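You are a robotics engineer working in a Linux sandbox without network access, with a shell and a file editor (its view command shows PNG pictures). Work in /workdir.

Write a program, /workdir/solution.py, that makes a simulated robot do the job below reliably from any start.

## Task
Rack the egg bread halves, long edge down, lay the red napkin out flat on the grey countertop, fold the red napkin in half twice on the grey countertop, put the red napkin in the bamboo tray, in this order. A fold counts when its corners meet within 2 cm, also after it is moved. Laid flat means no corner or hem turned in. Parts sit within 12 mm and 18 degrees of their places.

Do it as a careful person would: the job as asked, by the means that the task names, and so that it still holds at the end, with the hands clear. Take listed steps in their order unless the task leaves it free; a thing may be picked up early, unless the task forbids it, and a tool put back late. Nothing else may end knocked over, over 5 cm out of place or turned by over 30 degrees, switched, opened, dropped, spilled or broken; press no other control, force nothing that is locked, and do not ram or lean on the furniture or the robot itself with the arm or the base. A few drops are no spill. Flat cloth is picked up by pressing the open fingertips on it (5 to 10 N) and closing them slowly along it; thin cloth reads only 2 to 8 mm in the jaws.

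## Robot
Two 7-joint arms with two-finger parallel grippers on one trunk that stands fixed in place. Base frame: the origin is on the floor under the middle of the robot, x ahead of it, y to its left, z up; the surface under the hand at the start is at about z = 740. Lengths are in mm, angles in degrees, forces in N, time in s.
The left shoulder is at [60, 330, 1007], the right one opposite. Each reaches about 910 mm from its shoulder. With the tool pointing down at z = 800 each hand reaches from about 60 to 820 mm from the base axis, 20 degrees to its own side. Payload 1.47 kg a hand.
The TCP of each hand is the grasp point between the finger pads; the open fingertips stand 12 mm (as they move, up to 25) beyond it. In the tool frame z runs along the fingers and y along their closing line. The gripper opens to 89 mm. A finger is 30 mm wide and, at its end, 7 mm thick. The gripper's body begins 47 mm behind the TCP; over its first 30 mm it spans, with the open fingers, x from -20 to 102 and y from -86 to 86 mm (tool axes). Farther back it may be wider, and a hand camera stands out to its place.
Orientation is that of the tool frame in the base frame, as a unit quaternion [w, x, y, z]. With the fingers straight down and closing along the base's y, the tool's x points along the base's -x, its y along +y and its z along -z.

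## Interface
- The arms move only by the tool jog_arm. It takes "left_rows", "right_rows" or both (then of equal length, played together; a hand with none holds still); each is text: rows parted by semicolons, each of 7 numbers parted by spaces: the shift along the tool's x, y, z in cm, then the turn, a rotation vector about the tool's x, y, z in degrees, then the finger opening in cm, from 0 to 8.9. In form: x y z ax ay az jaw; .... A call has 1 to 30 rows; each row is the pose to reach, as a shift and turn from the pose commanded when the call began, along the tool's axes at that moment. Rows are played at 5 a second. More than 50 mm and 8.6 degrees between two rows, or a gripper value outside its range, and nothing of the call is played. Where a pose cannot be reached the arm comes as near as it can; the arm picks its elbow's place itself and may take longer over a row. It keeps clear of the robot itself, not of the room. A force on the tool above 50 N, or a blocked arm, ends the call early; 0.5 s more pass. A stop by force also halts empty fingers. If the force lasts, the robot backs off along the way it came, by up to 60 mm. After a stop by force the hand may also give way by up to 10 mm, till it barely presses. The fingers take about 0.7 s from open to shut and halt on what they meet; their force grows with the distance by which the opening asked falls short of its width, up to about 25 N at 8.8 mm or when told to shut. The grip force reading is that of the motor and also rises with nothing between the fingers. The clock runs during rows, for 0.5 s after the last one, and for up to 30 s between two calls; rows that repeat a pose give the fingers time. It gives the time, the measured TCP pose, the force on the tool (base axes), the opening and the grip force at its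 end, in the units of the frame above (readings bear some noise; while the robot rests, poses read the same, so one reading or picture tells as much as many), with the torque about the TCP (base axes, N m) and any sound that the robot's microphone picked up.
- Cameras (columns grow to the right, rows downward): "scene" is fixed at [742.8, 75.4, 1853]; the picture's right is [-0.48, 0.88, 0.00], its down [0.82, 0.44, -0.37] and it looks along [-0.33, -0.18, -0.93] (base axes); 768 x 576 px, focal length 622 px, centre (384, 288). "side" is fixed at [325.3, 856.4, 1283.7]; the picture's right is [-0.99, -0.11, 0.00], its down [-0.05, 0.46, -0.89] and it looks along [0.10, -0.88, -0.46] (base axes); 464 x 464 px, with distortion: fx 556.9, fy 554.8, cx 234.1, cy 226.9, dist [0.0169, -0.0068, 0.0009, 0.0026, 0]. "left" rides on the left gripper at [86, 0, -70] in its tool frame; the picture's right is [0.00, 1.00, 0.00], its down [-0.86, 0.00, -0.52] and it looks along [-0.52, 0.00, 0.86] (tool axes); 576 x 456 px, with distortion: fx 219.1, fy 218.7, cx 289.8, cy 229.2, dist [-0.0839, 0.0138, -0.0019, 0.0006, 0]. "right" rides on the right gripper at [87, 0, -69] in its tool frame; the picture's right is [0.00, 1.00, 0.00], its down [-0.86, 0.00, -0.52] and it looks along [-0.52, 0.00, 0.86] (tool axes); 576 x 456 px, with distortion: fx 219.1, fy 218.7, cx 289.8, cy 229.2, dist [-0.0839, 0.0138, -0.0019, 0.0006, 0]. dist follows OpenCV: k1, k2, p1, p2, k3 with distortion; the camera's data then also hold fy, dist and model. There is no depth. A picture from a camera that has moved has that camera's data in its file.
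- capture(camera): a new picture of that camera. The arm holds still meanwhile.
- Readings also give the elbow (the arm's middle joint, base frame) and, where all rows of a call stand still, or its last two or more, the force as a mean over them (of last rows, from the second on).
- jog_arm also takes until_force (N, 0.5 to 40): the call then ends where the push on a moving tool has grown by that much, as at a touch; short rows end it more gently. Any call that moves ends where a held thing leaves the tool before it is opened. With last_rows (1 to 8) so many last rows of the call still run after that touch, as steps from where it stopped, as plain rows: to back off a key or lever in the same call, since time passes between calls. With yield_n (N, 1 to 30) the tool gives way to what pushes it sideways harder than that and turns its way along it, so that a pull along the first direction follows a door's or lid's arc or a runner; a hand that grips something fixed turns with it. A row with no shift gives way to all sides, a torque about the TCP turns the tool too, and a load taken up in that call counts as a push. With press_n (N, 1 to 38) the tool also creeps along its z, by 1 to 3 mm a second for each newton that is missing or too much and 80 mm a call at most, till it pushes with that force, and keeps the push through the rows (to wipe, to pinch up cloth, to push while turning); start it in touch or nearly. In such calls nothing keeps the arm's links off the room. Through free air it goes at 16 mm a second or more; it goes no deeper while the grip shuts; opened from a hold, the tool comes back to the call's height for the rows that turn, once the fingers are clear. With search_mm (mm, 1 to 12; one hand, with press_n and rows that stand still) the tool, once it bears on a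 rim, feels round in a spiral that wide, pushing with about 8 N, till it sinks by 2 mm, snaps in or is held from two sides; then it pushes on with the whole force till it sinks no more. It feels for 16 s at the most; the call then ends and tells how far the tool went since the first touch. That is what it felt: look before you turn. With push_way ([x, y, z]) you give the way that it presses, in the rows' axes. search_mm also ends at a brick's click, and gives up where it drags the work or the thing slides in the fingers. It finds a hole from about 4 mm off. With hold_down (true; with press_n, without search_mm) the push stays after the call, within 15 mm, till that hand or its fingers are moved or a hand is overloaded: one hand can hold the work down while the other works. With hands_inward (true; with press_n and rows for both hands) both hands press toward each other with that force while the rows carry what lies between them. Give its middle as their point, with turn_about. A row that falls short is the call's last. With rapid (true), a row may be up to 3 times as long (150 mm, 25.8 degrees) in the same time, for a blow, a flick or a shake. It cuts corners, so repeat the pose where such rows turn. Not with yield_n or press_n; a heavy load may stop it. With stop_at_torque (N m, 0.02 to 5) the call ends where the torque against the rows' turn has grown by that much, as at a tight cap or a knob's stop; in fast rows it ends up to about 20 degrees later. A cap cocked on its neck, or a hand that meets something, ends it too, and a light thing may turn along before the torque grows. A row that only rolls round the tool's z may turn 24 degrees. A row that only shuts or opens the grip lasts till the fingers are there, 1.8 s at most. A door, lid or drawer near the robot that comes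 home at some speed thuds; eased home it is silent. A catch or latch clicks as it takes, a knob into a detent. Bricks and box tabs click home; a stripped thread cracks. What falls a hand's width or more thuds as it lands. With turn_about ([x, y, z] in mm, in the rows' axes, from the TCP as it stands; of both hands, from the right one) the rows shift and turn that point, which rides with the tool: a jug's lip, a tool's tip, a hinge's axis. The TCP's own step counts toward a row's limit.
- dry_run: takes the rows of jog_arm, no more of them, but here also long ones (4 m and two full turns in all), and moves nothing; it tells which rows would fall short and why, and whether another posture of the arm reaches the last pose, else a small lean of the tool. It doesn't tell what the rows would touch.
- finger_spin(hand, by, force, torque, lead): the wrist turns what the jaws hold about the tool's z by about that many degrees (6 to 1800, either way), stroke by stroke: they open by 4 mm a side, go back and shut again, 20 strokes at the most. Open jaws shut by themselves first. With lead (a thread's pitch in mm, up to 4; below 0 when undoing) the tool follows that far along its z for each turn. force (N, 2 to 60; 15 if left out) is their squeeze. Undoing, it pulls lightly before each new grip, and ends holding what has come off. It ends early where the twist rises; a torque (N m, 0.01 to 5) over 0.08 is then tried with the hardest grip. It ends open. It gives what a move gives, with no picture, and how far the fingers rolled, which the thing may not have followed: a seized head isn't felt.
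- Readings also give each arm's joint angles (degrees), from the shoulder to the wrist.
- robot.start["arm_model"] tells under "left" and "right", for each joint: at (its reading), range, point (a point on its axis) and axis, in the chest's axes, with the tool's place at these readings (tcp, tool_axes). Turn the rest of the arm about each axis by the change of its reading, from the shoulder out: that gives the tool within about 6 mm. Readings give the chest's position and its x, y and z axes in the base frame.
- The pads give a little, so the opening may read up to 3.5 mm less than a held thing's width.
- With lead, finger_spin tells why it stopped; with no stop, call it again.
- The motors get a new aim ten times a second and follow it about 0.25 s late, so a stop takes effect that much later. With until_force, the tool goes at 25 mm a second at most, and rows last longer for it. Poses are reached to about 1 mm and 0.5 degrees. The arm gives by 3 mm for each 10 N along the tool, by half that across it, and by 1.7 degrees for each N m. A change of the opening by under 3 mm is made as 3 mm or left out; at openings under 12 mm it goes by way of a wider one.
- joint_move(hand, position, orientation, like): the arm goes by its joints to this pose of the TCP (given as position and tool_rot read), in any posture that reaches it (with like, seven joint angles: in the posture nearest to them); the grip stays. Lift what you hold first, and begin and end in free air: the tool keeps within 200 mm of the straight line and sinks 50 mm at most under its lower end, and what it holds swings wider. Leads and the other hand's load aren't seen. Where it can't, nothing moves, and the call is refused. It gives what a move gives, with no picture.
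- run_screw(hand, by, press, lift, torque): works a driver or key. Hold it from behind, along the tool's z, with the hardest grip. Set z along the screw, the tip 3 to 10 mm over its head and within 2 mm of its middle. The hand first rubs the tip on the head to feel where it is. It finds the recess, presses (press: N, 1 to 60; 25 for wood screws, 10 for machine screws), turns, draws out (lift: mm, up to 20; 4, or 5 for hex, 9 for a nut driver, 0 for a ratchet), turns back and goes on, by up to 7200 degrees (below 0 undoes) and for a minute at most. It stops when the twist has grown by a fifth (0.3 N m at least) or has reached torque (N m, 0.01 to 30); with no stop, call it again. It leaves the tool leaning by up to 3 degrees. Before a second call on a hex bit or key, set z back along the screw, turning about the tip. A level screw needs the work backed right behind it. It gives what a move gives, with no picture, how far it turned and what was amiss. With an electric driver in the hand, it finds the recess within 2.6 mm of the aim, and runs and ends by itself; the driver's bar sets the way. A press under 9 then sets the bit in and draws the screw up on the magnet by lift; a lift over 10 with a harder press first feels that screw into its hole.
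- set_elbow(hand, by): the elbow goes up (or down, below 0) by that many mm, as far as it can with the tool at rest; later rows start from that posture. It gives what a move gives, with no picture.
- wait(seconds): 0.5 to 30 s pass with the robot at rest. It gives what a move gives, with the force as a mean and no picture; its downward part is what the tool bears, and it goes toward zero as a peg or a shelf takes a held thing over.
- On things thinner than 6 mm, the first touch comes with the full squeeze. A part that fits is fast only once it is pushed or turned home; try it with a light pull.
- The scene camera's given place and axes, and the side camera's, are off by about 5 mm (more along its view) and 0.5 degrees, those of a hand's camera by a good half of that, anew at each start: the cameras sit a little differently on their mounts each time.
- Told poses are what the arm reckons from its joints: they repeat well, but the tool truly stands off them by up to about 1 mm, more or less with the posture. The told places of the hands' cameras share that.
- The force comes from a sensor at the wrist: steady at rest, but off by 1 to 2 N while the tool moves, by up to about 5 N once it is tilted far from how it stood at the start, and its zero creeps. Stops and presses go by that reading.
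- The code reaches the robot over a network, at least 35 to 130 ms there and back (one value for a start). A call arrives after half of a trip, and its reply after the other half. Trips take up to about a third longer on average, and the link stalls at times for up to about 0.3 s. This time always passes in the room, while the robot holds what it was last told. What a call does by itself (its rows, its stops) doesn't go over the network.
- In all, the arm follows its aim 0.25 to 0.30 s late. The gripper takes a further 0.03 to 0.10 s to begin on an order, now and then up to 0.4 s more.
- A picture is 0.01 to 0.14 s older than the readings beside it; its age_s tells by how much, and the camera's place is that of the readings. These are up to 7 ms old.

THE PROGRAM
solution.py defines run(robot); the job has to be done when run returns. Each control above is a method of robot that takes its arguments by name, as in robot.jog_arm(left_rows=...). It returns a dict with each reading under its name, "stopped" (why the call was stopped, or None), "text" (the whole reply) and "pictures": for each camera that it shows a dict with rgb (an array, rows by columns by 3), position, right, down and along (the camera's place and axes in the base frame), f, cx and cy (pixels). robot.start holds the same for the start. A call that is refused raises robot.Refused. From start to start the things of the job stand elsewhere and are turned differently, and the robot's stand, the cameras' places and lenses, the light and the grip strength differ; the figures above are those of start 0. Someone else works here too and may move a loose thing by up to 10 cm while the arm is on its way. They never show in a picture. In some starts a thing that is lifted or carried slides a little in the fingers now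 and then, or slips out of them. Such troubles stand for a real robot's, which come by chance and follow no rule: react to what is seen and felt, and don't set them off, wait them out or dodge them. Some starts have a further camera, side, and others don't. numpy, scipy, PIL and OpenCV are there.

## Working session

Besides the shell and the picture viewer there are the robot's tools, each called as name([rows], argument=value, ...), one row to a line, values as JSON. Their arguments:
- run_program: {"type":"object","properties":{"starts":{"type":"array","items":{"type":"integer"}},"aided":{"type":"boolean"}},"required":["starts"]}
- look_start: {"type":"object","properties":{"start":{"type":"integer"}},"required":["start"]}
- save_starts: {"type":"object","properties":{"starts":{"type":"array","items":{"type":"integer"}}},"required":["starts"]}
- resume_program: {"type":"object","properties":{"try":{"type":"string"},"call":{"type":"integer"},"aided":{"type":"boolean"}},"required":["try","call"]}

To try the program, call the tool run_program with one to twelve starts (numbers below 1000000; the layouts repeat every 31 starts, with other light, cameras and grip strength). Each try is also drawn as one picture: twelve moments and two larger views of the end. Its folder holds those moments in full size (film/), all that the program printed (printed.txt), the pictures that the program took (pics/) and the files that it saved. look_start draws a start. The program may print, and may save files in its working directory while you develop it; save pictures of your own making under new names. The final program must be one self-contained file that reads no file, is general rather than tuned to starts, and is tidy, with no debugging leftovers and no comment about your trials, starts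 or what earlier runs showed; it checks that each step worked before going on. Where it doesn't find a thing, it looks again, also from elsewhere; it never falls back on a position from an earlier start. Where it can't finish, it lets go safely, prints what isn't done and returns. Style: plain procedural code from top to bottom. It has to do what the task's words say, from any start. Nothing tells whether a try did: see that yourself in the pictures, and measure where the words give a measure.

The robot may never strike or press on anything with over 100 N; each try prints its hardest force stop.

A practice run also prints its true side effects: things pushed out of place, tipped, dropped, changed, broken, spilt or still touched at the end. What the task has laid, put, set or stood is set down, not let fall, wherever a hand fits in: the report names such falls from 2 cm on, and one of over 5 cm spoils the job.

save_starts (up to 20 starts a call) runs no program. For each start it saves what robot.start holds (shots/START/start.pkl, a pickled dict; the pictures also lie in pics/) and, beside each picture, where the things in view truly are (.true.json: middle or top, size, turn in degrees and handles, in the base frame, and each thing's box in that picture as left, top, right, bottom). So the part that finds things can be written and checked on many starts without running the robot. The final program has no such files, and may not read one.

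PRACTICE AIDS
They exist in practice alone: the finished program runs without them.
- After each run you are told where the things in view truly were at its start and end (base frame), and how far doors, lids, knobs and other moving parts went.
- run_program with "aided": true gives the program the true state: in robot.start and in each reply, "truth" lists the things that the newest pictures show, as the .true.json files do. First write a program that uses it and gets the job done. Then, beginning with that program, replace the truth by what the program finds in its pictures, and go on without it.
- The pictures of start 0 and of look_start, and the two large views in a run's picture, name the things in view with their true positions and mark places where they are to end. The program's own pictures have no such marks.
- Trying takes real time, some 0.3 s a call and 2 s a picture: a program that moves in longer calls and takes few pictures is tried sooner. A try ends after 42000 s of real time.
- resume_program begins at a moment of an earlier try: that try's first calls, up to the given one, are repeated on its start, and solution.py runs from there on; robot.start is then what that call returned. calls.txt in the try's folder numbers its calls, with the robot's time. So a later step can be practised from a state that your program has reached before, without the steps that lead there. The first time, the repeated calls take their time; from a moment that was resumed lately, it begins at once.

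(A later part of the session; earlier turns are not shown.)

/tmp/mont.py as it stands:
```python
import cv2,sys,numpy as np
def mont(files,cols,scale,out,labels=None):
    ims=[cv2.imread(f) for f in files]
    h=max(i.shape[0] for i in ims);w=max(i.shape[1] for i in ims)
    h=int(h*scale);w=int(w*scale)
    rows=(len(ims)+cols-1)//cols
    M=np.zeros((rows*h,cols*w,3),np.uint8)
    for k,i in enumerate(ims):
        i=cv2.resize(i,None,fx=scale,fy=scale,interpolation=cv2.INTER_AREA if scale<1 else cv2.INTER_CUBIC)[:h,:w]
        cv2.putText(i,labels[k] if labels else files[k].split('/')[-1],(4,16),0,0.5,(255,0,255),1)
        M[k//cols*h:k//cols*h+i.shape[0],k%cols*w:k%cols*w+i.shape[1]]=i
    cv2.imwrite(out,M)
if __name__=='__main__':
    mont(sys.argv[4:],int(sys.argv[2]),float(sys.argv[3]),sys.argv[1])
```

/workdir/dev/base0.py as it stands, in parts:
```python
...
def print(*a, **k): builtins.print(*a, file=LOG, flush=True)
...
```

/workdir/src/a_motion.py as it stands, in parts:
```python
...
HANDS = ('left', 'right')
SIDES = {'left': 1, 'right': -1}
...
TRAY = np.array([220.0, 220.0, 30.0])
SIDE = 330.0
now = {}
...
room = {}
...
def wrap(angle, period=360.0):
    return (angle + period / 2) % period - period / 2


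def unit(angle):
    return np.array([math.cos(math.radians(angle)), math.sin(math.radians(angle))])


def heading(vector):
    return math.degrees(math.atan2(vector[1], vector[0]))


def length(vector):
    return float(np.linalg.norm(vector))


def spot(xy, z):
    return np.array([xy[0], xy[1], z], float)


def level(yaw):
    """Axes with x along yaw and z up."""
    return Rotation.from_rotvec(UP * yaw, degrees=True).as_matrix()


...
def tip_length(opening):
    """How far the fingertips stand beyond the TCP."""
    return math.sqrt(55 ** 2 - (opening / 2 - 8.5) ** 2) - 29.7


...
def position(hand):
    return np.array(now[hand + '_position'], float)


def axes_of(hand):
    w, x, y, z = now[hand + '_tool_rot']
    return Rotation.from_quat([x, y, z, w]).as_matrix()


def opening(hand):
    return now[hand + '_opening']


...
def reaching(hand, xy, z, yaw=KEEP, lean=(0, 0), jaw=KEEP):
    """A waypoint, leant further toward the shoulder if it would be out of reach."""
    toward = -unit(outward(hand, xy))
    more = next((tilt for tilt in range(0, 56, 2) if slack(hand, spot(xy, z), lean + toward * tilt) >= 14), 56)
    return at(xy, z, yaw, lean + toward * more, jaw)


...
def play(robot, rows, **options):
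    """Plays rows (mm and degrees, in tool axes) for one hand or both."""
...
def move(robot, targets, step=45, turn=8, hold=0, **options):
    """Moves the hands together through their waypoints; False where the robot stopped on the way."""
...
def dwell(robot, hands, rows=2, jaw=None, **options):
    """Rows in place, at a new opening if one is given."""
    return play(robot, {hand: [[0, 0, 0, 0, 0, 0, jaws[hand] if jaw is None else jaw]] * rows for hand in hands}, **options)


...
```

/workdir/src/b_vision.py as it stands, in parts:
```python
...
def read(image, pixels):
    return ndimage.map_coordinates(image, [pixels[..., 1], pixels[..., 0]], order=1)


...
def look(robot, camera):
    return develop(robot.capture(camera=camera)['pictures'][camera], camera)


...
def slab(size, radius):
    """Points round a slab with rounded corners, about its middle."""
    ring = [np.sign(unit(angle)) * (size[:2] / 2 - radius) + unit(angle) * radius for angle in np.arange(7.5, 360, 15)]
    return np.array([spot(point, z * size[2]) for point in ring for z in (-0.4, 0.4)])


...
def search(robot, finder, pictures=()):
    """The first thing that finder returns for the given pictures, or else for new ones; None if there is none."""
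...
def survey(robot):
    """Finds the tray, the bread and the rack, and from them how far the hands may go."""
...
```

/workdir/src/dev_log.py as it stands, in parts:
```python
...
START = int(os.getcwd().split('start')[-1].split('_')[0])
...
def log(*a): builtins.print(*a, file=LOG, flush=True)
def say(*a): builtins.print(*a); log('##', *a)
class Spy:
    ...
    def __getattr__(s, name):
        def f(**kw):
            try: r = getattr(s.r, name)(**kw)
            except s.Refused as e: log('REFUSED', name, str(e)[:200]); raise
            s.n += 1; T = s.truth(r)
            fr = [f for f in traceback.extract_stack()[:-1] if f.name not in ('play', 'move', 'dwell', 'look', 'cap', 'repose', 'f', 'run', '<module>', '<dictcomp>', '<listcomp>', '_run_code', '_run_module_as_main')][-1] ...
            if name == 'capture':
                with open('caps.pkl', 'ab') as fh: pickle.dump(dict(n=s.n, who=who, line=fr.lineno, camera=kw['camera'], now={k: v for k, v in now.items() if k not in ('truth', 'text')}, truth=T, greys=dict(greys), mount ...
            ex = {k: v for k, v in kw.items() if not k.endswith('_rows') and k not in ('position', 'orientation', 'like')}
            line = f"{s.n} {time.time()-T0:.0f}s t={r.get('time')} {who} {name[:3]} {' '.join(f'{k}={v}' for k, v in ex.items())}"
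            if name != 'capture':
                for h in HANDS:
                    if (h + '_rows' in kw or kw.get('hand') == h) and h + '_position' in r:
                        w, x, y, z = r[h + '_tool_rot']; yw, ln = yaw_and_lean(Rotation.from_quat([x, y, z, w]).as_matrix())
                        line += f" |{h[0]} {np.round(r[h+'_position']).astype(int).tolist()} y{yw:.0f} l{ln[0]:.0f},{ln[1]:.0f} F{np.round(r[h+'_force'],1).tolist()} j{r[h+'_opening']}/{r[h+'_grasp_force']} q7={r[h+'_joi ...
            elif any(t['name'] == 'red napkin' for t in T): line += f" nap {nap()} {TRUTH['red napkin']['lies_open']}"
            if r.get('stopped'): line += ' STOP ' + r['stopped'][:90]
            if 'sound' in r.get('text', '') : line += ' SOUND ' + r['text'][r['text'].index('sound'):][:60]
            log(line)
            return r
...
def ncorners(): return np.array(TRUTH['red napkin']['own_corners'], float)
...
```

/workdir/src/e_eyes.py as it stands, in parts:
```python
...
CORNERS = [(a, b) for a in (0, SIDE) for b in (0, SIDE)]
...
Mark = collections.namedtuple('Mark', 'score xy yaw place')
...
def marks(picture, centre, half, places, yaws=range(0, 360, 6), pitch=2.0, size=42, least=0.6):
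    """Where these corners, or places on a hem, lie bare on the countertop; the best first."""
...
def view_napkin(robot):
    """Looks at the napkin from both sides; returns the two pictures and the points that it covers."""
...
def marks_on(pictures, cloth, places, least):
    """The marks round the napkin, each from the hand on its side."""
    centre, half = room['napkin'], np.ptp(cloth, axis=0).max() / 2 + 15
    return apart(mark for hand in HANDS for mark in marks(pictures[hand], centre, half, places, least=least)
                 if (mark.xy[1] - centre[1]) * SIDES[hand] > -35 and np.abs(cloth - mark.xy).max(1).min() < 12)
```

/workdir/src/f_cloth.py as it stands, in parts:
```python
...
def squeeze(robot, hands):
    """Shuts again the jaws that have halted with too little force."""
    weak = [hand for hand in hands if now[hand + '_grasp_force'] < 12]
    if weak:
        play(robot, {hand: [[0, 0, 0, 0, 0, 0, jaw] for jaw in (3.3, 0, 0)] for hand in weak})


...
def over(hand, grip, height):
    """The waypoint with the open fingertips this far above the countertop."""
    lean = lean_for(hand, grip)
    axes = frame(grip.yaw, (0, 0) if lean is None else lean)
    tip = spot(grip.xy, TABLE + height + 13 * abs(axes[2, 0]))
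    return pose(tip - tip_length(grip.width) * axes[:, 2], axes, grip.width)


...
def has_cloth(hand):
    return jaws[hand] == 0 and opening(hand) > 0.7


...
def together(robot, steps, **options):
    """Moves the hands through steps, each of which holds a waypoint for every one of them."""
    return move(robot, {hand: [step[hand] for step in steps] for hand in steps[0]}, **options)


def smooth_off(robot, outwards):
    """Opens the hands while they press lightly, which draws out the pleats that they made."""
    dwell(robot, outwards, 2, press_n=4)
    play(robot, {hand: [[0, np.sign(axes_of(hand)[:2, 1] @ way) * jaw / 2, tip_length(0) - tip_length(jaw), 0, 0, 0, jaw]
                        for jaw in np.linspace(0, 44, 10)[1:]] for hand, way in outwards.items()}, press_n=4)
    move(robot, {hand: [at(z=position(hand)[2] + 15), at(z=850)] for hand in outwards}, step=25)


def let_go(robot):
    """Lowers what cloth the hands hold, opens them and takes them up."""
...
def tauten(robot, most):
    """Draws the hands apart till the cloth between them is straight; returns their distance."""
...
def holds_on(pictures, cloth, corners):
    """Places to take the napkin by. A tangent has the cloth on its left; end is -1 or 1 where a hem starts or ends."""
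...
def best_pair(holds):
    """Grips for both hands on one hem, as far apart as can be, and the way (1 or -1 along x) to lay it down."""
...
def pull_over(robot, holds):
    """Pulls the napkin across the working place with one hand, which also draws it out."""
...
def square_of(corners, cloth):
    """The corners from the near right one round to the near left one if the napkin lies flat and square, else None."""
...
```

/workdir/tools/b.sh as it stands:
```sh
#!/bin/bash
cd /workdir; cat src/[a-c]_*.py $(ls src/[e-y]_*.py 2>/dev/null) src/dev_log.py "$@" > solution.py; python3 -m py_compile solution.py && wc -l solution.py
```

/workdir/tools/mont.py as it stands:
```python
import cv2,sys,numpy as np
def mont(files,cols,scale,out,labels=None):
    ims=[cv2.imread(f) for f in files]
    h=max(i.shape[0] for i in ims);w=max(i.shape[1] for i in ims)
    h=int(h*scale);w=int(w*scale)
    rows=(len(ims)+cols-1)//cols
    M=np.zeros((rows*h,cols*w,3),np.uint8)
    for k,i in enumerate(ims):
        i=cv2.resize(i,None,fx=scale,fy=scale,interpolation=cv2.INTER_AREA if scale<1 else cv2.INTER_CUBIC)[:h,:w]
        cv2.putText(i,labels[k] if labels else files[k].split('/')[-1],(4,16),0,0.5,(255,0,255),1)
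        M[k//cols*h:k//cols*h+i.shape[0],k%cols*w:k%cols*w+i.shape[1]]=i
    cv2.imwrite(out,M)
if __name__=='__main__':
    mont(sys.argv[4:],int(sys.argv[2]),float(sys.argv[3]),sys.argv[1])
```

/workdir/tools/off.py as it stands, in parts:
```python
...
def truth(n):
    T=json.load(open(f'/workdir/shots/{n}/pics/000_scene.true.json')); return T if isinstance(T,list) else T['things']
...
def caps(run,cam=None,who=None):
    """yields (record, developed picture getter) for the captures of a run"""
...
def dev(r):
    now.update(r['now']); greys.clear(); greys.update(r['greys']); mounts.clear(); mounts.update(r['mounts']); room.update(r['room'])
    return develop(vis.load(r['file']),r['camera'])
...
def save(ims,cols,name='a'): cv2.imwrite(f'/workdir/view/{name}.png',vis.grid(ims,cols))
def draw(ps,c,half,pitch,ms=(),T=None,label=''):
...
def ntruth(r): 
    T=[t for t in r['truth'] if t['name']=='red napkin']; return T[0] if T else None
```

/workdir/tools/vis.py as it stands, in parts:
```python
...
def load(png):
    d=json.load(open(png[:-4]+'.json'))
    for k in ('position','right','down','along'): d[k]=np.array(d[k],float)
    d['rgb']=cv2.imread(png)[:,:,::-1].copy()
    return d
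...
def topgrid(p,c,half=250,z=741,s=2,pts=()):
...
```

```bash
cd /workdir; for s in 32 39 42 51 47 56; do echo == $s; grep -v -e aim -e hang runs/029_start$s/printed.txt | tr '\n' ';' | cut -c1-1100; echo; done; grep -B9 'again' runs/029_start39/log.txt | head -24 | cut -c1-200
```

```text
== 32
view 0.32 [84];  pair 1 1;  grips 1.9 1.9;  gap 154 188 1.9 1.9;view 0.87 [89, 87, 77];  pair -1 2;  grips 1.9 1.9;  gap 243 240 1.9 1.9;view 0.93 [88, 87];  pair -1 2;  again [0.0];  grips 1.9 1.9;  gap 260 258 1.9 1.9;view 0.98 [88, 87];  pair 1 1;  again [0.0];  again [0.0];  grips 1.9 1.9;  gap 222 222 1.9 1.9;view 0.93 [89, 86, 81];  pair -1 2;  grips 1.9 1.9;  gap 249 240 1.9 1.9;view 0.99 [89, 89, 89];  pair -1 2;  again [0.0];  grips 1.6 1.9;  gap 271 274 1.6 1.9;EXC Trouble('the napkin does not lie flat') [('run', 1420), ('main', 1430), ('flatten', 1187)];

== 39
view 0.3 [89];  pair 1 1;  grips 2.0 2.0;  gap 171 265 2.0 2.3;view 0.8 [89, 87];  pair -1 2;  grips 2.0 2.0;  gap 244 241 2.0 2.0;view 0.96 [91, 89, 88];  pair -1 2;  again [0.0];  grips 2.0 2.0;  gap 260 258 2.0 2.0;view 0.98 [89, 87, 78];  pair -1 2;  grips 2.0 3.5;  gap 250 244 2.0 2.0;view 0.96 [89, 88];  pair 1 1;  grips 4.7 2.0;  gap 196 187 2.0 2.0;view 0.88 [88, 85, 85];  pair -1 2;  again [0.0];  grips 4.3 2.0;  gap 228 225 3.5 2.0;EXC Trouble('the napkin does not lie flat') [('run', 1420), ('main', 1430), ('flatten', 1187)];

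== 42
view 0.34 [84, 75];  pair 1 2;  grips 1.8 2.1;  gap 175 205 1.8 2.1;view 0.87 [88, 85];  pair -1 1;  grips 2.1 2.1;  gap 157 158 2.1 2.1;view 0.78 [90, 89, 80, 74];  pair 1 2;  grips 2.1 2.1;  gap 242 237 2.1 2.1;view 0.92 [89, 88, 87, 86];  pair 1 2;  again [0.0];  grips 2.4 2.1;  gap 258 255 2.1 2.1;view 0.97 [90, 88, 85];  pair -1 2;  again [0.0];  grips 2.1 2.1;  gap 261 258 2.1 2.1;view 0.98 [87, 84, 79];  pair -1 2;  again [0.0];  grips 2.1 2.1;  gap 271 274 1.8 2.1;EXC Trouble('the napkin does not lie flat') [('run', 1420), ('main', 1430), ('flatten', 1187)];

== 51
view 0.24 [88];  pair 1 1;  again [0.0];  grips 2.9 1.6;  gap 181 182 2.9 1.6;view 0.72 [90];  pair -1 1;  again [0.0, 0.7];  grips 2.0 2.0;  gap 174 176 2.0 2.0;view 0.69 [];  pair -1 0;  grips 2.0 2.0;  gap 240 227 2.0 2.0;view 0.8 [90];  pair 1 1;  grips 2.0 2.0;  gap 157 152 2.0 2.0;view 0.8 [86];  pair 1 1;  again [0.0];  grips 2.0 2.0;  gap 139 136 2.0 2.0;view 0.73 [85, 80];  pair -1 1;  again [0.0];  grips 2.0 2.0;  gap 208 211 2.0 2.0;EXC Trouble('the napkin does not lie flat') [('run', 1420), ('main', 1430), ('flatten', 1187)];

== 47
view 0.24 [90, 75, 75];  pair 1 1;  grips 4.3 1.9;  gap 145 253 1.9 1.9;view 0.88 [90, 87, 86];  pair -1 2;  grips 4.3 1.9;  gap 246 240 1.9 1.9;view 0.96 [89, 87, 84];  pair 1 2;  again [0.0];  grips 1.6 1.9;  gap 270 272 1.6 1.9;view 0.98 [91, 89, 81, 79];  pair 1 2;  grips 1.9 1.9;  gap 243 238 1.9 1.9;view 1.0 [90, 88, 86, 82];  grips 1.9 1.9;half 340 170 [0.89, 0.87] true [3, 5];  M 11 50 2.8;  E 2.8 2.8 [[526,-71,741],[530,192,741],[532,192,743],[532,-72,742]];quarter 170 170 true 12 [[562,36,741],[569,41,742],[568,39,744],[568,29,741]];  edge 3.7;  tray [ 3. -1.] 0 0.92;TRAY 50 [[283,-382,757],[259,-397,750],[261,-382,753],[308,-389,746]] [5. 3.] 775.0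;

== 56
view 0.34 [86, 86];  one hand right [ 479. -315.];view 0.79 [89, 89, 88];  pair 1 2;  grips 2.4 2.9;  gap 243 238 1.9 1.9;view 0.88 [89, 82];  pair -1 1;  again [0.0];  again [0.0];  grips 1.9 1.9;  gap 224 224 1.9 1.9;view 0.96 [89, 85, 84, 74];  pair 1 2;  grips 1.9 1.9;  gap 241 238 1.9 1.9;view 0.98 [88, 88, 87, 86];  grips 1.9 1.9;half 338 172 [0.9, 0.87] true [1, 5];no fold 2;

50 714s t=None view_napkin cap camera=right nap [[686,-112,746],[356,-106,742],[358,228,741],[661,173,741]] 0.96
## view 0.96 [91, 89, 88]
##   pair -1 2
51 733s t=109.7 lay_out jog  |l [370,195,874] y-0 l-0,0 F[0.1,0.3,0.0] j40.2/0.1 q7=25 |r [370,-77,874] y-0 l-0,0 F[0.1,0.1,0.1] j40.2/0.0 q7=39
52 735s t=110.7 gather jog  |l [370,195,794] y0 l0,-0 F[0.0,0.4,0.4] j40.2/0.0 q7=24 |r [371,-76,795] y0 l0,0 F[0.1,0.3,0.0] j40.2/0.0 q7=40
53 738s t=111.6 gather jog  |l [370,195,769] y-0 l-0,-0 F[0.2,0.3,-0.1] j40.2/0.0 q7=24 |r [369,-77,768] y-0 l-0,-0 F[0.1,0.1,0.1] j40.2/0.1 q7=42
54 745s t=112.8 gather jog press_n=7 |l [370,194,765] y-0 l-0,-0 F[-1.8,1.1,9.3] j40.6/1.2 q7=24 |r [370,-76,765] y-0 l-0,-0 F[-1.8,-1.0,9.2] j40.6/1.2 q7=42
55 764s t=115.1 gather jog press_n=7 |l [371,194,766] y-1 l-1,0 F[-1.0,-0.9,6.6] j2.0/27.9 q7=22 |r [371,-76,766] y-1 l-0,-0 F[-0.1,0.1,6.4] j0.0/22.8 q7=43
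56 777s t=116.7 gather jog  |l [370,195,766] y-1 l-0,0 F[0.1,0.1,0.4] j2.0/27.8 q7=23 |r [369,-77,767] y-1 l-0,-0 F[0.0,0.1,0.1] j0.0/22.6 q7=43
##   again [0.0]
--
119 1721s t=None view_napkin cap camera=right nap [[692,-80,743],[364,-81,741],[360,187,741],[642,155,741]] 0.88
## view 0.88 [88, 85, 85]
##   pair -1 2
120 1739s t=247.1 lay_out jog  |l [366,187,874] y-0 l-0,0 F[0.1,-0.1,0.2] j39.8/0.1 q7=26 |r [373,-49,876] y6 l0,-0 F[-0.2,-0.1,0.1] j40.2/0.0 q7=35
121 1742s t=248.1 gather jog  |l [365,187,794] y-0 l0,-0 F[-0.4,0.0,0.2] j39.8/0.2 q7=26 |r [374,-49,794] y6 l-0,0 F[0.1,0.1,0.1] j40.2/0.1 q7=38
122 1746s t=249.0 gather jog  |l [367,187,768] y-0 l0,-0 F[-0.3,0.1,0.0] j39.8/0.1 q7=25 |r [374,-49,767] y6 l0,-0 F[-0.1,0.1,0.1] j40.2/0.0 q7=38
123 1756s t=250.2 gather jog press_n=7 |l [368,187,766] y0 l-0,-0 F[-1.8,0.9,9.5] j40.2/0.4 q7=25 |r [374,-48,765] y6 l-0,-0 F[-0.7,-0.5,7.5] j40.6/1.4 q7=39
124 1780s t=252.7 gather jog press_n=7 |l [368,186,766] y-1 l-0,0 F[-0.9,0.1,6.7] j0.0/22.9 q7=23 |r [376,-47,766] y5 l-0,-0 F[-1.1,1.0,7.5] j2.0/27.5 q7=39
125 1794s t=254.3 gather jog  |l [366,187,767] y-1 l0,0 F[-0.1,0.2,0.4] j0.0/22.4 q7=23 |r [374,-49,766] y5 l0,0 F[0.0,-0.1,0.6] j2.0/27.7 q7=39
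##   again [0.0]
```

```bash
cd /workdir; cat tools/views.py; python3 tools/views.py 029 39,32 7 2.6 7
```

```text
exec(open('/workdir/tools/off.py').read())
run=sys.argv[1]; starts=sys.argv[2].split(','); cols=int(sys.argv[3]); pitch=float(sys.argv[4]) if len(sys.argv)>4 else 1.6
ims=[]
for n in starts:
    R=caps(f'{run}_start{n}',who='view_napkin'); row=[]
    for a,b in zip(R[::2],R[1::2]):
        ps={r['camera']:dev(r) for r in (a,b)}; c=np.array(a['room']['napkin']); T=ntruth(b) or ntruth(a)
        pts,cl=cloth_in(ps,c); ms=[]
        if cl is not None:
            cloth=pts[cl][:,:2]; room['napkin']=(cloth.min(0)+cloth.max(0))/2
            if length(room['napkin']-c)>=45: continue
            ms=marks_on(ps,cloth,CORNERS,0.74)+[m._replace(score=0) for m in marks_on(ps,cloth,HEMS,0.8)]
        row.append(draw([ps['left'],ps['right']],c,210,pitch,ms,T and T['own_corners'],f'{n}'))
    ims+=(row+[0*row[0]]*cols)[:cols] if cols>0 else row[cols:]
save(ims,int(sys.argv[5]) if len(sys.argv)>5 else abs(cols))
```

View /workdir/view/a.png

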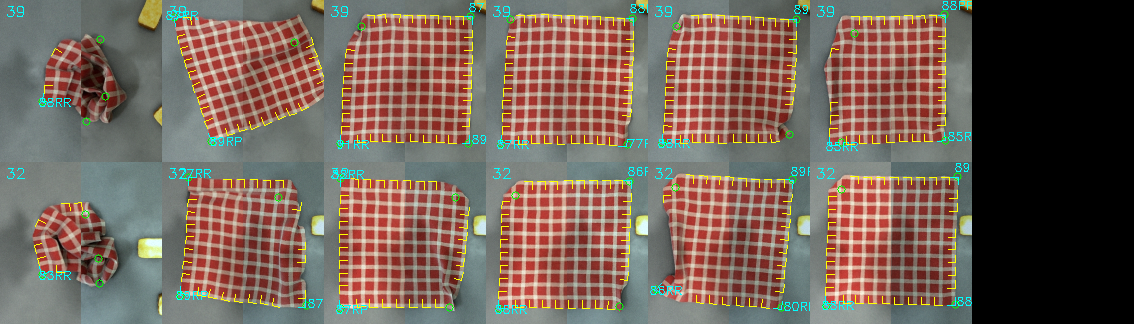

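```bash
cd /workdir; cat > tools/ears.py <<'E'
exec(open('/workdir/tools/off.py').read())
run=sys.argv[1]; ims=[]
for d in sorted(glob.glob(f'/workdir/runs/{run}_start*')):
    n=d.split('start')[-1]
    R=caps(f'{run}_start{n}',who='view_napkin'); 
    lines=open(d+'/log.txt').read().split('\n')
    for k,(a,b) in enumerate(zip(R[::2],R[1::2])):
        T=ntruth(b) or ntruth(a)
        if not T or T['lies_open']<0.9: continue
        i=[j for j,l in enumerate(lines) if l.startswith(f"{b['n']} ")][0]
        prev=[l for l in lines[:i] if l.startswith('##')]; j=max([j for j,l in enumerate(prev) if 'view' in l] or [0]); prev=prev[j:]
        way=[int(l.split()[2]) for l in prev if 'pair' in l]; miss=any('again' in l for l in prev)
        if not way: continue
        ps={r['camera']:dev(r) for r in (a,b)}; c=np.array(a['room']['napkin'])
        for q in np.array(T['own_corners'],float):
            p=ps['left' if q[1]>c[1] else 'right']
            m=marks(p,q[:2],10,CORNERS,least=0.5)
            if m and m[0].score>0.8: continue
            tail=(q[0]-c[0])*way[0]<0
            im=draw([p],q[:2],60,0.75,(),[q],f"{n}.{k} {'T' if tail else 'G'}{way[0]}{'m' if miss else ''} z{q[2]-741:.0f}")
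            ims.append(im)
save(ims[:48],8)
E
python3 tools/ears.py 029
cat > /tmp/t.py <<'E'
exec(open('/workdir/tools/off.py').read())
R=[]
for n in range(31):
    T=truth(n); t=[x for x in T if x['name']=='bamboo tray'][0]; c=[x for x in T if x['name']=='grey countertop'][0]
    rim=spot(t['centre'],0)+slab(TRAY,20)@level(t['yaw']).T
    top=c.get('centre') or c.get('top'); R.append((round(top[0]-340),round(rim[:,0].min()-top[0]+340)))
print(sorted(R)); print(c)
E
python3 /tmp/t.py
```

```text
[(208, 8), (208, 9), (208, 13), (208, 17), (208, 18), (208, 25), (208, 32), (208, 32), (208, 40), (208, 45), (208, 50), (258, 23), (258, 26), (258, 32), (258, 32), (258, 32), (258, 49), (258, 49), (258, 69), (308, 12), (308, 19), (308, 20), (308, 32), (308, 37), (308, 40), (308, 41), (308, 72), (308, 76), (358, 30), (358, 32), (358, 47)]
{'name': 'grey countertop', 'top': [648.0, 153.0, 740.0], 'size': [1473.0, 680.0], 'yaw': 90.0}
```

View /workdir/view/a.png

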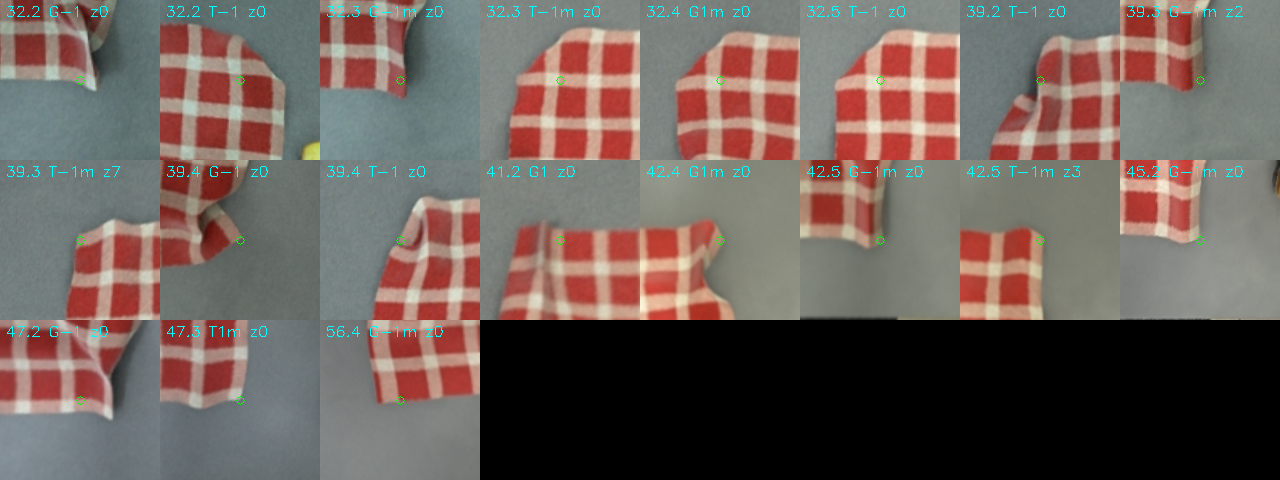

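```bash
cd /workdir; awk '/^56 /,/^70 /' runs/029_start39/log.txt | cut -c1-190; awk '/^31 /,/^42 /' runs/029_start39/log.txt | cut -c1-190; python3 tools/mont.py view/a.png 2 1.0 runs/029_start36/pics/000_scene.png $(ls runs/029_start3[234]/pics/000_side.png | head -1)
```

```text
56 777s t=116.7 gather jog  |l [370,195,766] y-1 l-0,0 F[0.1,0.1,0.4] j2.0/27.8 q7=23 |r [369,-77,767] y-1 l-0,-0 F[0.0,0.1,0.1] j0.0/22.6 q7=43
##   again [0.0]
57 789s t=117.9 gather jog  |r [370,-77,794] y-0 l0,-0 F[0.0,0.0,0.0] j40.2/0.0 q7=41
58 798s t=118.9 gather jog  |r [370,-76,768] y0 l0,0 F[0.0,0.1,0.2] j40.2/0.1 q7=42
59 807s t=120.0 gather jog press_n=7 |r [371,-75,764] y0 l-0,-0 F[-1.1,0.6,7.4] j40.6/1.1 q7=42
60 830s t=122.4 gather jog press_n=7 |r [372,-72,766] y-1 l-0,-1 F[-0.6,6.4,7.7] j5.5/3.9 q7=42
61 847s t=124.0 gather jog  |r [371,-72,766] y-1 l-0,-1 F[0.7,7.9,1.4] j5.5/4.5 q7=42
62 876s t=126.8 squeeze jog  |r [372,-66,767] y-0 l-0,-2 F[0.2,3.7,0.1] j2.0/27.9 q7=41
##   grips 2.0 2.0
63 911s t=130.5 together jog  |l [652,189,1098] y0 l0,0 F[-0.4,-2.8,-0.1] j2.0/27.8 q7=12 |r [651,-70,1096] y-0 l-7,-1 F[0.1,3.0,-0.2] j2.0/28.4 q7=25
64 923s t=131.8 tauten jog until_force=2.5 |l [652,192,1098] y-0 l0,0 F[-0.1,-2.2,-0.1] j2.0/27.4 q7=11 STOP stopped in row 4 (left hand): the force on the tool changed by as much as was ask
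65 931s t=132.7 tauten jog  |l [652,192,1098] y0 l0,-0 F[-0.2,-2.4,-0.4] j2.0/27.8 q7=11 |r [651,-68,1095] y-0 l-7,-2 F[0.3,2.9,-0.2] j2.0/27.9 q7=25
##   gap 260 258 2.0 2.0
66 946s t=134.5 together jog  |l [799,190,1099] y0 l-27,5 F[0.0,0.4,-0.6] j2.0/28.3 q7=9 |r [800,-70,1100] y-0 l-34,-12 F[0.0,0.1,-0.2] j2.0/27.5 q7=21
67 988s t=139.0 together jog  |l [370,188,768] y-0 l-0,0 F[-0.5,-3.5,0.3] j2.0/27.9 q7=24 |r [370,-71,768] y0 l-0,-0 F[0.6,3.9,0.2] j2.0/28.1 q7=43
68 999s t=140.0 smooth_off jog press_n=4 |l [370,188,766] y-0 l-0,0 F[-0.5,-3.0,1.3] j2.0/27.6 q7=24 |r [371,-70,767] y0 l-0,-0 F[-0.6,3.1,3.7] j2.0/27.7 q7=43
69 1018s t=142.4 smooth_off jog press_n=4 |l [371,211,765] y-0 l-0,0 F[-0.1,-1.8,2.7] j44.1/0.6 q7=21 |r [371,-92,765] y0 l-0,-0 F[-0.2,2.7,2.2] j44.1/1.7 q7=39
70 1026s t=143.7 smooth_off jog  |l [371,212,849] y-0 l-0,0 F[0.0,0.5,-0.2] j44.1/0.1 q7=22 |r [371,-93,849] y0 l-0,-0 F[-0.2,-0.2,-0.1] j43.7/0.0 q7=36
31 468s t=68.5 gather jog  |l [652,222,769] y-84 l-0,-0 F[0.0,0.4,0.5] j39.4/0.1 q7=-67 |r [398,140,768] y-72 l0,-0 F[-0.1,0.0,0.3] j41.7/0.0 q7=129
32 478s t=70.2 gather jog press_n=7 |l [653,222,765] y-84 l-0,-0 F[-1.2,0.6,7.2] j39.8/0.9 q7=-67 |r [400,141,765] y-72 l0,-0 F[-1.6,-0.7,7.5] j38.6/1.2 q7=129
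33 495s t=72.5 gather jog press_n=7 |l [649,219,766] y-85 l-0,0 F[-8.0,-1.9,7.5] j6.2/7.2 q7=-68 |r [407,142,766] y-73 l-1,-1 F[8.8,2.0,6.7] j6.2/7.1 q7=130
34 510s t=74.1 gather jog  |l [648,219,766] y-85 l0,0 F[-7.5,-1.8,2.9] j5.9/6.7 q7=-68 |r [406,141,766] y-73 l-1,-1 F[9.2,3.4,1.0] j6.6/7.7 q7=130
35 537s t=77.0 squeeze jog  |l [644,216,766] y-86 l1,0 F[-3.6,-1.2,2.1] j2.0/28.0 q7=-68 |r [412,141,768] y-73 l-2,-1 F[4.0,1.4,-0.1] j2.0/25.6 q7=131
##   grips 2.0 2.0
36 569s t=80.7 together jog  |l [652,185,1100] y0 l-1,-0 F[0.1,-1.9,-0.6] j2.0/28.0 q7=15 |r [650,-57,1089] y1 l-5,-3 F[0.0,2.5,0.1] j2.0/25.9 q7=27
37 577s t=81.5 together jog  |l [650,182,1101] y0 l-0,-0 F[0.0,-3.0,0.1] j2.0/28.1 q7=15 |r [650,-61,1098] y-0 l-7,-3 F[-0.1,2.8,-0.4] j2.0/26.3 q7=27
38 588s t=82.7 tauten jog until_force=2.5 |l [650,184,1100] y-0 l0,0 F[-0.4,-2.6,0.0] j2.0/27.2 q7=14 STOP stopped in row 3 (left hand): the force on the tool changed by as much as was asked
39 597s t=83.7 tauten jog  |l [651,184,1100] y-0 l0,0 F[0.0,-2.6,-0.1] j2.0/27.7 q7=14 |r [649,-58,1099] y0 l-7,-3 F[0.1,2.6,-0.1] j2.0/26.2 q7=27
##   gap 244 241 2.0 2.0
40 616s t=85.7 together jog  |l [799,183,1101] y0 l-27,5 F[0.2,-0.2,-0.1] j2.0/28.0 q7=12 |r [800,-62,1100] y0 l-34,-12 F[-0.1,0.2,-0.2] j2.0/25.7 q7=23
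41 659s t=90.2 together jog  |l [372,179,767] y-0 l-0,0 F[-0.2,0.0,0.3] j2.0/28.3 q7=26 |r [370,-60,768] y-0 l-0,-0 F[-0.3,0.2,0.0] j2.0/25.6 q7=46
42 668s t=91.2 smooth_off jog press_n=4 |l [371,179,766] y0 l-0,0 F[-0.5,0.6,3.4] j2.0/27.8 q7=26 |r [370,-59,767] y-0 l0,-0 F[-0.1,0.0,3.3] j2.0/26.4 q7=46
```

View /workdir/view/a.png

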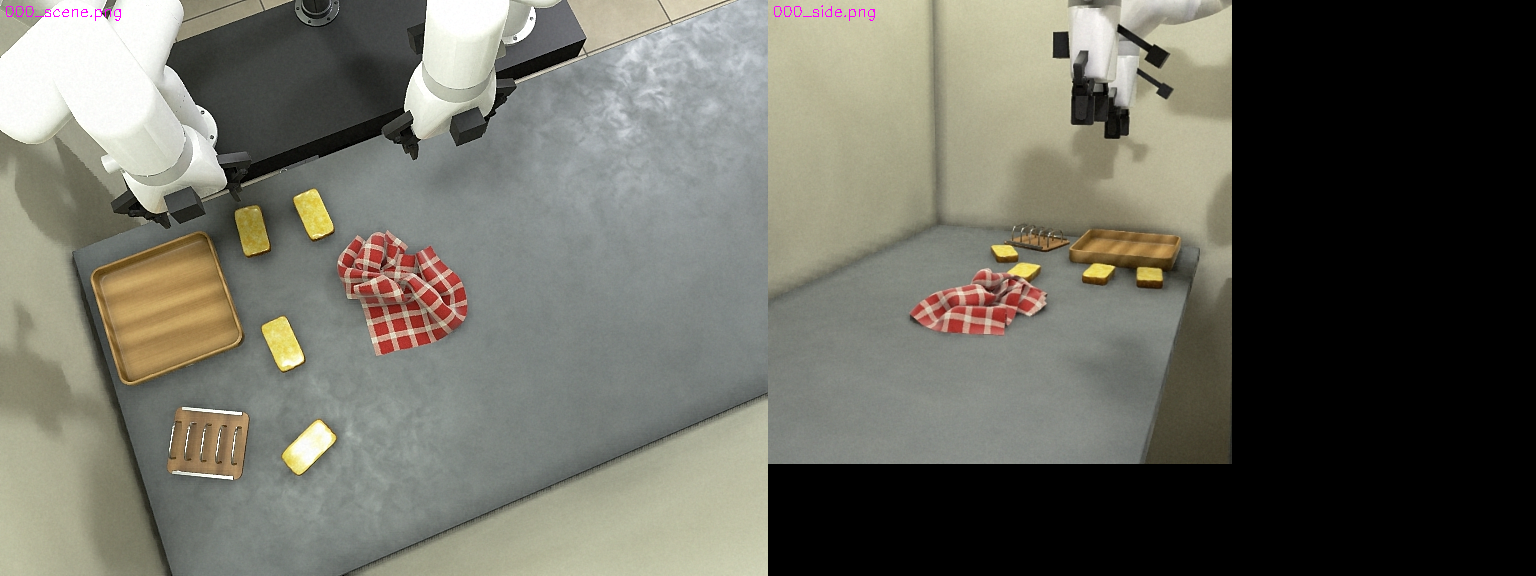

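```bash
cd /workdir; grep -n "^def " dev/lib1.py dev/lib2.py | cut -c1-170 | tail -32; grep -n -A26 "^def pinch" dev/lib2.py | cut -c1-200 | head -60; grep -n "anchor\|fixed\|toe" dev/e*.py | cut -c1-170 | head -20
```

```text
dev/lib1.py:1:def cap(robot, c): return robot.capture(camera=c)['pictures'][c]
dev/lib1.py:2:def pinch(robot, spots, width, press=7, floor=TABLE, over=25, to=0):
dev/lib1.py:14:def squeeze(robot, hands):
dev/lib1.py:17:def stretch(robot, most):
dev/lib1.py:25:def reach(h, xy, z, yaw=KEEP, lean=(0, 0), jaw=KEEP):
dev/lib1.py:30:def flat0(robot):
dev/lib1.py:48:def lay2(robot, end, phi, d, gap, yaws, run=260, top=945):
dev/lib1.py:58:def fold1(robot, phi=90, expose=0):
dev/lib1.py:66:def follow(robot, h, pts, end, d, side=(0, 0), **kw):
dev/lib2.py:1:def follow(robot, h, pts, end, d, side=(0, 0), **kw):
dev/lib2.py:3:def pinchl(robot, spots, press=7, over=25):
dev/lib2.py:13:def lay2x(robot, end, d, gap, run=260, top=945, apart=8):
dev/lib2.py:25:def clamp(robot, h, p, yaw, w, hover, lean=(0, 0), over=60):
dev/lib2.py:33:def pinchr(robot, spots, **kw):
dev/lib2.py:39:def edge(robot, spots, press=6):
dev/lib2.py:55:def lay1(robot, R, end, d, top=930):
3:def pinchl(robot, spots, press=7, over=25):
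4-    """spots: hand -> (xy, yaw, width, lean)"""
5-    Z = {h: TABLE + tip_length(w) * math.cos(math.radians(length(l))) + 12 * math.sin(math.radians(length(l))) for h, (p, a, w, l) in spots.items()}
6-    move(robot, {h: [at(p, Z[h] + over, a, l, w)] for h, (p, a, w, l) in spots.items()})
7-    move(robot, {h: [at(p, Z[h] + 4, a, l)] for h, (p, a, w, l) in spots.items()}, step=30)
8-    dwell(robot, spots, 3, press_n=press)
9-    n = int(max(s[2] for s in spots.values()) / 5)
10-    play(robot, {h: [[0, 0, tip_length(s[2]) - tip_length(v), 0, 0, 1.0 * (k % 2), v] for k, v in enumerate(np.linspace(s[2], 0, n + 1)[1:])] for h, s in spots.items()}, press_n=press)
11-    play(robot, {h: [[0, 0, -z, 0, 0, 0, 0] for z in (1.5, 3, 4, 4, 4)] for h in spots}); squeeze(robot, spots)
12-    return [opening(h) for h in spots]
13-def lay2x(robot, end, d, gap, run=260, top=945, apart=8):
14-    """left hand near, right hand far; laid down along d (+-y)"""
15-    u = np.array([1., 0]); sg = {'left': -1, 'right': 1}; yaws = {'left': -180, 'right': 0}
16-    W = lambda h, s, z, t: at(end + d * s + u * sg[h] * gap / 2, z, KEEP, d * t + u * sg[h] * apart)
17-    move(robot, {h: W(h, -run, top, 0) for h in HANDS}, step=22, turn=5, hold=1)
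18-    cap(robot, 'side'); cap(robot, 'right'); info = nap()
19-    move(robot, {h: [W(h, s, z, t) for s, z, t in [(-run + 45, top - 40, 0), (-run + 110, top - 60, 5), (-25, 780, 22), (0, 775, 22)]] for h in HANDS}, step=22)
20-    cap(robot, 'side')
21-    move(robot, {h: [at(z=777, jaw=22)] for h in HANDS}, hold=2)
22-    move(robot, {h: [W(h, 30, 825, 22)] for h in HANDS}, step=20)
23-    return info
24-
25-def clamp(robot, h, p, yaw, w, hover, lean=(0, 0), over=60):
26-    c = math.cos(math.radians(length(lean))); z = TABLE + hover + 15 * math.sin(math.radians(length(lean)))
27-    move(robot, {h: [at(p, z + over + 20, yaw, lean, w)]})
28-    move(robot, {h: [at(p, z + tip_length(w) * c)]}, step=25, hold=1)
29-    cap(robot, h)
--
33:def pinchr(robot, spots, **kw):
34-    a = pinchl(robot, spots, **kw)
35-    for h in spots:
36-        if opening(h) < 1: a += pinchl(robot, {h: spots[h]}, **kw)
37-    return a
38-
39-def edge(robot, spots, press=6):
40-    """spots: hand -> (edge point, inward unit, yaw, inside, outside, lean)"""
41-    go = {}
42-    for h, (p, u, a, din, dout, l) in spots.items():
43-        w = din + dout; go[h] = (p + u * (din - w / 2), a, w, TABLE + 3 + tip_length(w) + 12 * math.sin(math.radians(length(l))), l)
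44-    move(robot, {h: [at(p, z + 30, a, l, w)] for h, (p, a, w, z, l) in go.items()})
45-    move(robot, {h: [at(p, z + 4)] for h, (p, a, w, z, l) in go.items()}, step=30)
46-    dwell(robot, spots, 3, press_n=press)
47-    rows = {}
48-    for h, (p, u, a, din, dout, l) in spots.items():
49-        w = din + dout; sg = np.sign(axes_of(h)[:2, 1] @ u)
50-        rows[h] = [[0, sg * (w - max(v, 5)) / 2, tip_length(w) - tip_length(v), 0, 0, 0, v] for v in np.linspace(w, 0, 11)[1:]]
51-    play(robot, rows, press_n=press)
52-    a = [opening(h) for h in spots]
53-    play(robot, {h: [[0, 0, -z, 0, 0, 0, 0] for z in (1.5, 3, 4, 4, 4)] for h in spots}); squeeze(robot, spots)
54-    return a + [opening(h) for h in spots]
55-def lay1(robot, R, end, d, top=930):
56-    move(robot, {R: [at(z=860), reach(R, end - 260 * d, top, lean=(0, 0))]}, step=22, hold=2)
57-    cap(robot, 'side'); cap(robot, R); info = nap()
58-    follow(robot, R, [(-215, top - 40, 0), (-130, top - 62, 0), (-25, 785, 22), (0, 777, 22)], end, d)
59-    cap(robot, 'side')
```

```bash
cd /workdir; cat > /tmp/t.py <<'E'
exec(open('/workdir/tools/off.py').read())
ims=[]
for n in (5,6,13,15,1,2,25,27):
    p=vis.load(f'/workdir/shots/{n}/pics/000_scene.png'); c=[x for x in truth(n) if x['name']=='grey countertop'][0]
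    im=vis.topgrid(p,(230,50),160,740,1); cv2.putText(im,f"{n} {c['top'][0]-340}",(120,20),0,0.6,(0,0,255),2); ims.append(im)
save(ims,4)
E
python3 /tmp/t.py
```

```text
(no output)
```

View /workdir/view/a.png

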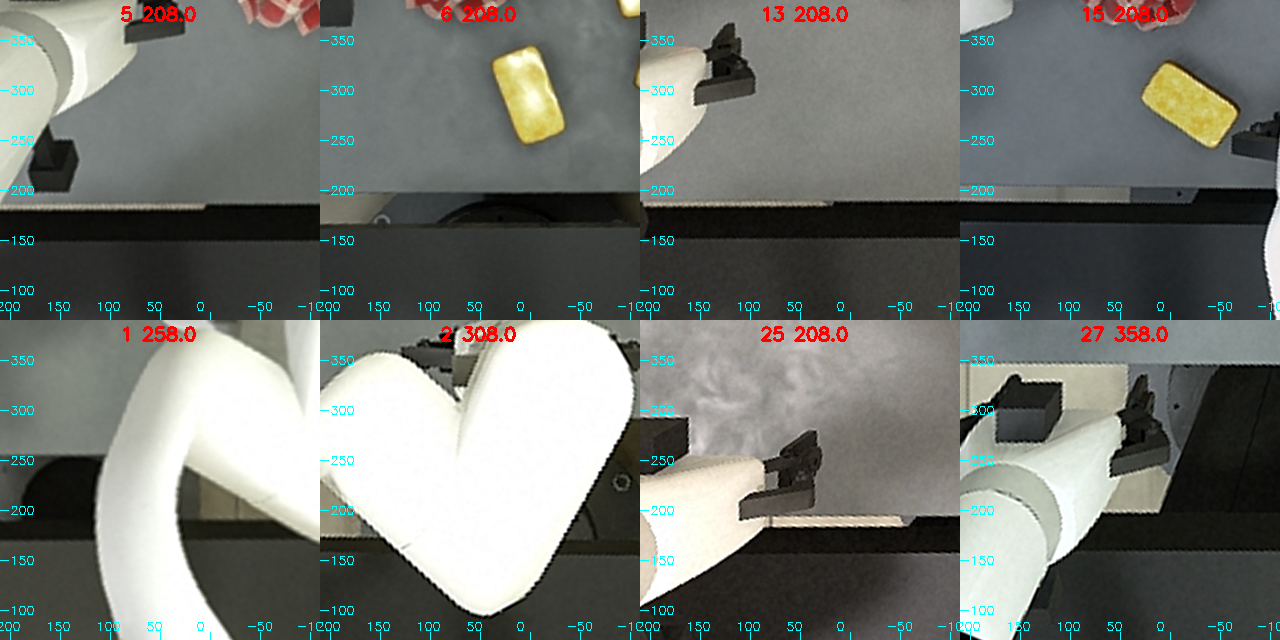

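```bash
cd /workdir; python3 - <<'E'
p='src/dev_log.py'; s=open(p).read()
s=s.replace("""q7={r[h+'_joint angles'][6]:.0f}".replace(', ', ',')""","""q7={r[h+'_joint angles'][6]:.0f}".replace(', ', ',')
                        if 'press_n' in kw: line += f" T{np.round(Rotation.from_quat([x, y, z, w]).as_matrix().T @ r[h+'_torque'],2).tolist()}".replace(', ', ',')""")
open(p,'w').write(s)
E
cat > dev/d4.py <<'E'
import json
def rec(**kw):
    with open('rec.jsonl', 'a') as fh: fh.write(json.dumps(kw, default=lambda a: np.round(a, 2).tolist()) + '\n')
def gather2(robot, grips, ways, V):
    move(robot, {hand: over(hand, grip, 30) for hand, grip in grips.items()})
    move(robot, {hand: over(hand, grip, 4) for hand, grip in grips.items()}, step=15)
    dwell(robot, grips, 3, press_n=7)
    tq = {h: (axes_of(h).T @ now[h + '_torque'])[0] * np.sign(axes_of(h)[:2, 1] @ ways[h]) for h in grips}
    count = int(max(grip.width for grip in grips.values()) / 5)
    play(robot, {hand: [[0, V['bias'] * np.sign(axes_of(hand)[:2, 1] @ ways[hand]) * (grip.width - max(jaw, 3)) / 2, tip_length(grip.width) - tip_length(jaw), 0, 0, k % 2, jaw]
                        for k, jaw in enumerate(np.linspace(grip.width, 0, count + 1)[1:])]
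                 for hand, grip in grips.items()}, press_n=7)
    play(robot, {hand: [[0, 0, -rise, 0, 0, 0, 0] for rise in (1.5, 3, 4, 4, 4)] for hand in grips})
    first = {h: opening(h) for h in grips}
    squeeze(robot, grips)
    V.setdefault('pinch', []).append({h: (tq[h], first[h], opening(h)) for h in grips})
def lay_out(robot, grips, way, corners, V):
    move(robot, {hand: over(hand, grip, 110) for hand, grip in grips.items()})
    ways = {h: unit(grips[h].yaw - 90 * SIDES[h]) for h in HANDS}
    gather2(robot, grips, ways, V)
    for _ in range(2):
        poor = {h: g for h, g in grips.items() if opening(h) < 1.3}
        if poor:
            move(robot, {hand: over(hand, grip, 62) for hand, grip in poor.items()}, hold=1)
            for h in poor: look(robot, h)
            V.setdefault('missed', []).append((list(poor), ncorners()))
            gather2(robot, poor, ways, V)
    if not all(has_cloth(h) for h in HANDS):
        return let_go(robot)
    top = 1100 if corners == 2 else 1140
    end = room['work'] + (150 * way, 0)
    middle, span = (position('left') + position('right'))[:2] / 2, (position('left') - position('right'))[:2]
    high = end - (280 * way, 0)
    def both(centre, z, gap, turned=0.0, toe=0):
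        across = unit(90 + wrap(heading(span) - 90) * turned)
        return {hand: reaching(hand, centre + SIDES[hand] * gap / 2 * across, z, wrap(grips[hand].yaw) * turned + toe * way * SIDES[hand],
                               (max(0, 330 - centre[0]) / 6, 0)) for hand in HANDS}
    gap = length(span); toe = V['toe']
    rise = [both(middle + (high - middle) * t * t, 770 + (top - 770) * t, gap - 12 * t * (toe > 0), 1 - t, toe * t) for t in (0.25, 0.5, 0.75, 1)]
    if not together(robot, rise, step=35):
        together(robot, rise[-1:], step=35)
    squeeze(robot, [hand for hand in HANDS if has_cloth(hand)])
    if all(has_cloth(hand) for hand in HANDS):
        gap = tauten(robot, SIDE - 30)
    V['gap'] = (length(span), gap, opening('left'), opening('right'))
    if V['land'] == 'C':
        back = end[0] - max(EDGE - 40, 175)
        legs = ((back, top), (back, top - 60), (back - 100, top - 75), (290, 1015))
    elif V['land'] == 'B':
        legs = ((430, top - 8), (290, 1045))
    else:
        legs = ((430, top), (375, top - 40), (300, 1035))
    path = [both(end - (back * way, 0), z, gap, 0, toe) for back, z in legs] + [both(end - (back * way, 0), z, gap + d * (toe > 0), 0, t) for back, z, t, d in ((110, 865, toe, 0), (25, 778, 0, 10), (0, 768, 0, 10))]
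    together(robot, path[:1], step=30, hold=3)
    look(robot, 'scene'); V['hang'] = ((ncorners() - (position('left') + position('right')) / 2) * [way, 1, 1])
    V['ok'] = together(robot, path[1:], step=30)
    if not V['ok']:
        together(robot, path[-2:], step=30)
    smooth_off(robot, {hand: unit(90 * SIDES[hand]) for hand in HANDS})
    room['napkin'] = room['work']
def main(robot):
    global EDGE
    survey(robot)
    EDGE = TRUTH['grey countertop']['top'][0] - 340
    k = ORDER.index(START)
    room['work'] = np.array([np.clip(room['front'] + 190, 520, 565), 60])
    room['napkin'] = search(robot, napkin_in)[0]
    V = None; out = []
    for n in range(8):
        pictures, cloth = view_napkin(robot)
        corners = marks_on(pictures, cloth, CORNERS, 0.74)
        flat = bool(square_of(corners, cloth))
        if V:
            scores = [(marks(pictures['left' if q[1] > room['napkin'][1] else 'right'], q[:2], 10, CORNERS, least=0.5) + [Mark(0, 0, 0, 0)])[0].score for q in ncorners()]
            rec(**V, open=TRUTH['red napkin']['lies_open'], flat=flat, scores=np.array(scores), after=ncorners() - spot(room['work'], 741))
        out.append(f"{TRUTH['red napkin']['lies_open']}{'F' if flat else ''}")
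        if n == 7: break
        holds = holds_on(pictures, cloth, corners)
        if flat: holds = [h for h in holds if (h.xy[0] - room['napkin'][0]) * V['way'] < 0] if V else holds
        pair = length(room['napkin'] - room['work']) < 360 and best_pair(holds)
        if pair:
            V = dict(n=n, way=pair[1], corners=pair[2], before=TRUTH['red napkin']['lies_open'], toe=(0, 30)[(k + n // 2) % 2], bias=(0, 1)[(k // 2 + n // 4) % 2], land='C' if pair[1] > 0 and k % 3 else 'B',
                     grips={h: (g.xy, g.yaw) for h, g in pair[0].items()}, start=ncorners())
            lay_out(robot, *pair, V)
        else:
            V = None; pull_over(robot, holds)
    say(*out)
ORDER = [32, 39, 42, 51, 47, 56, 33, 35, 37, 40, 43, 44]
E
tools/b.sh dev/d4.py
```

```text
1512 solution.py
```

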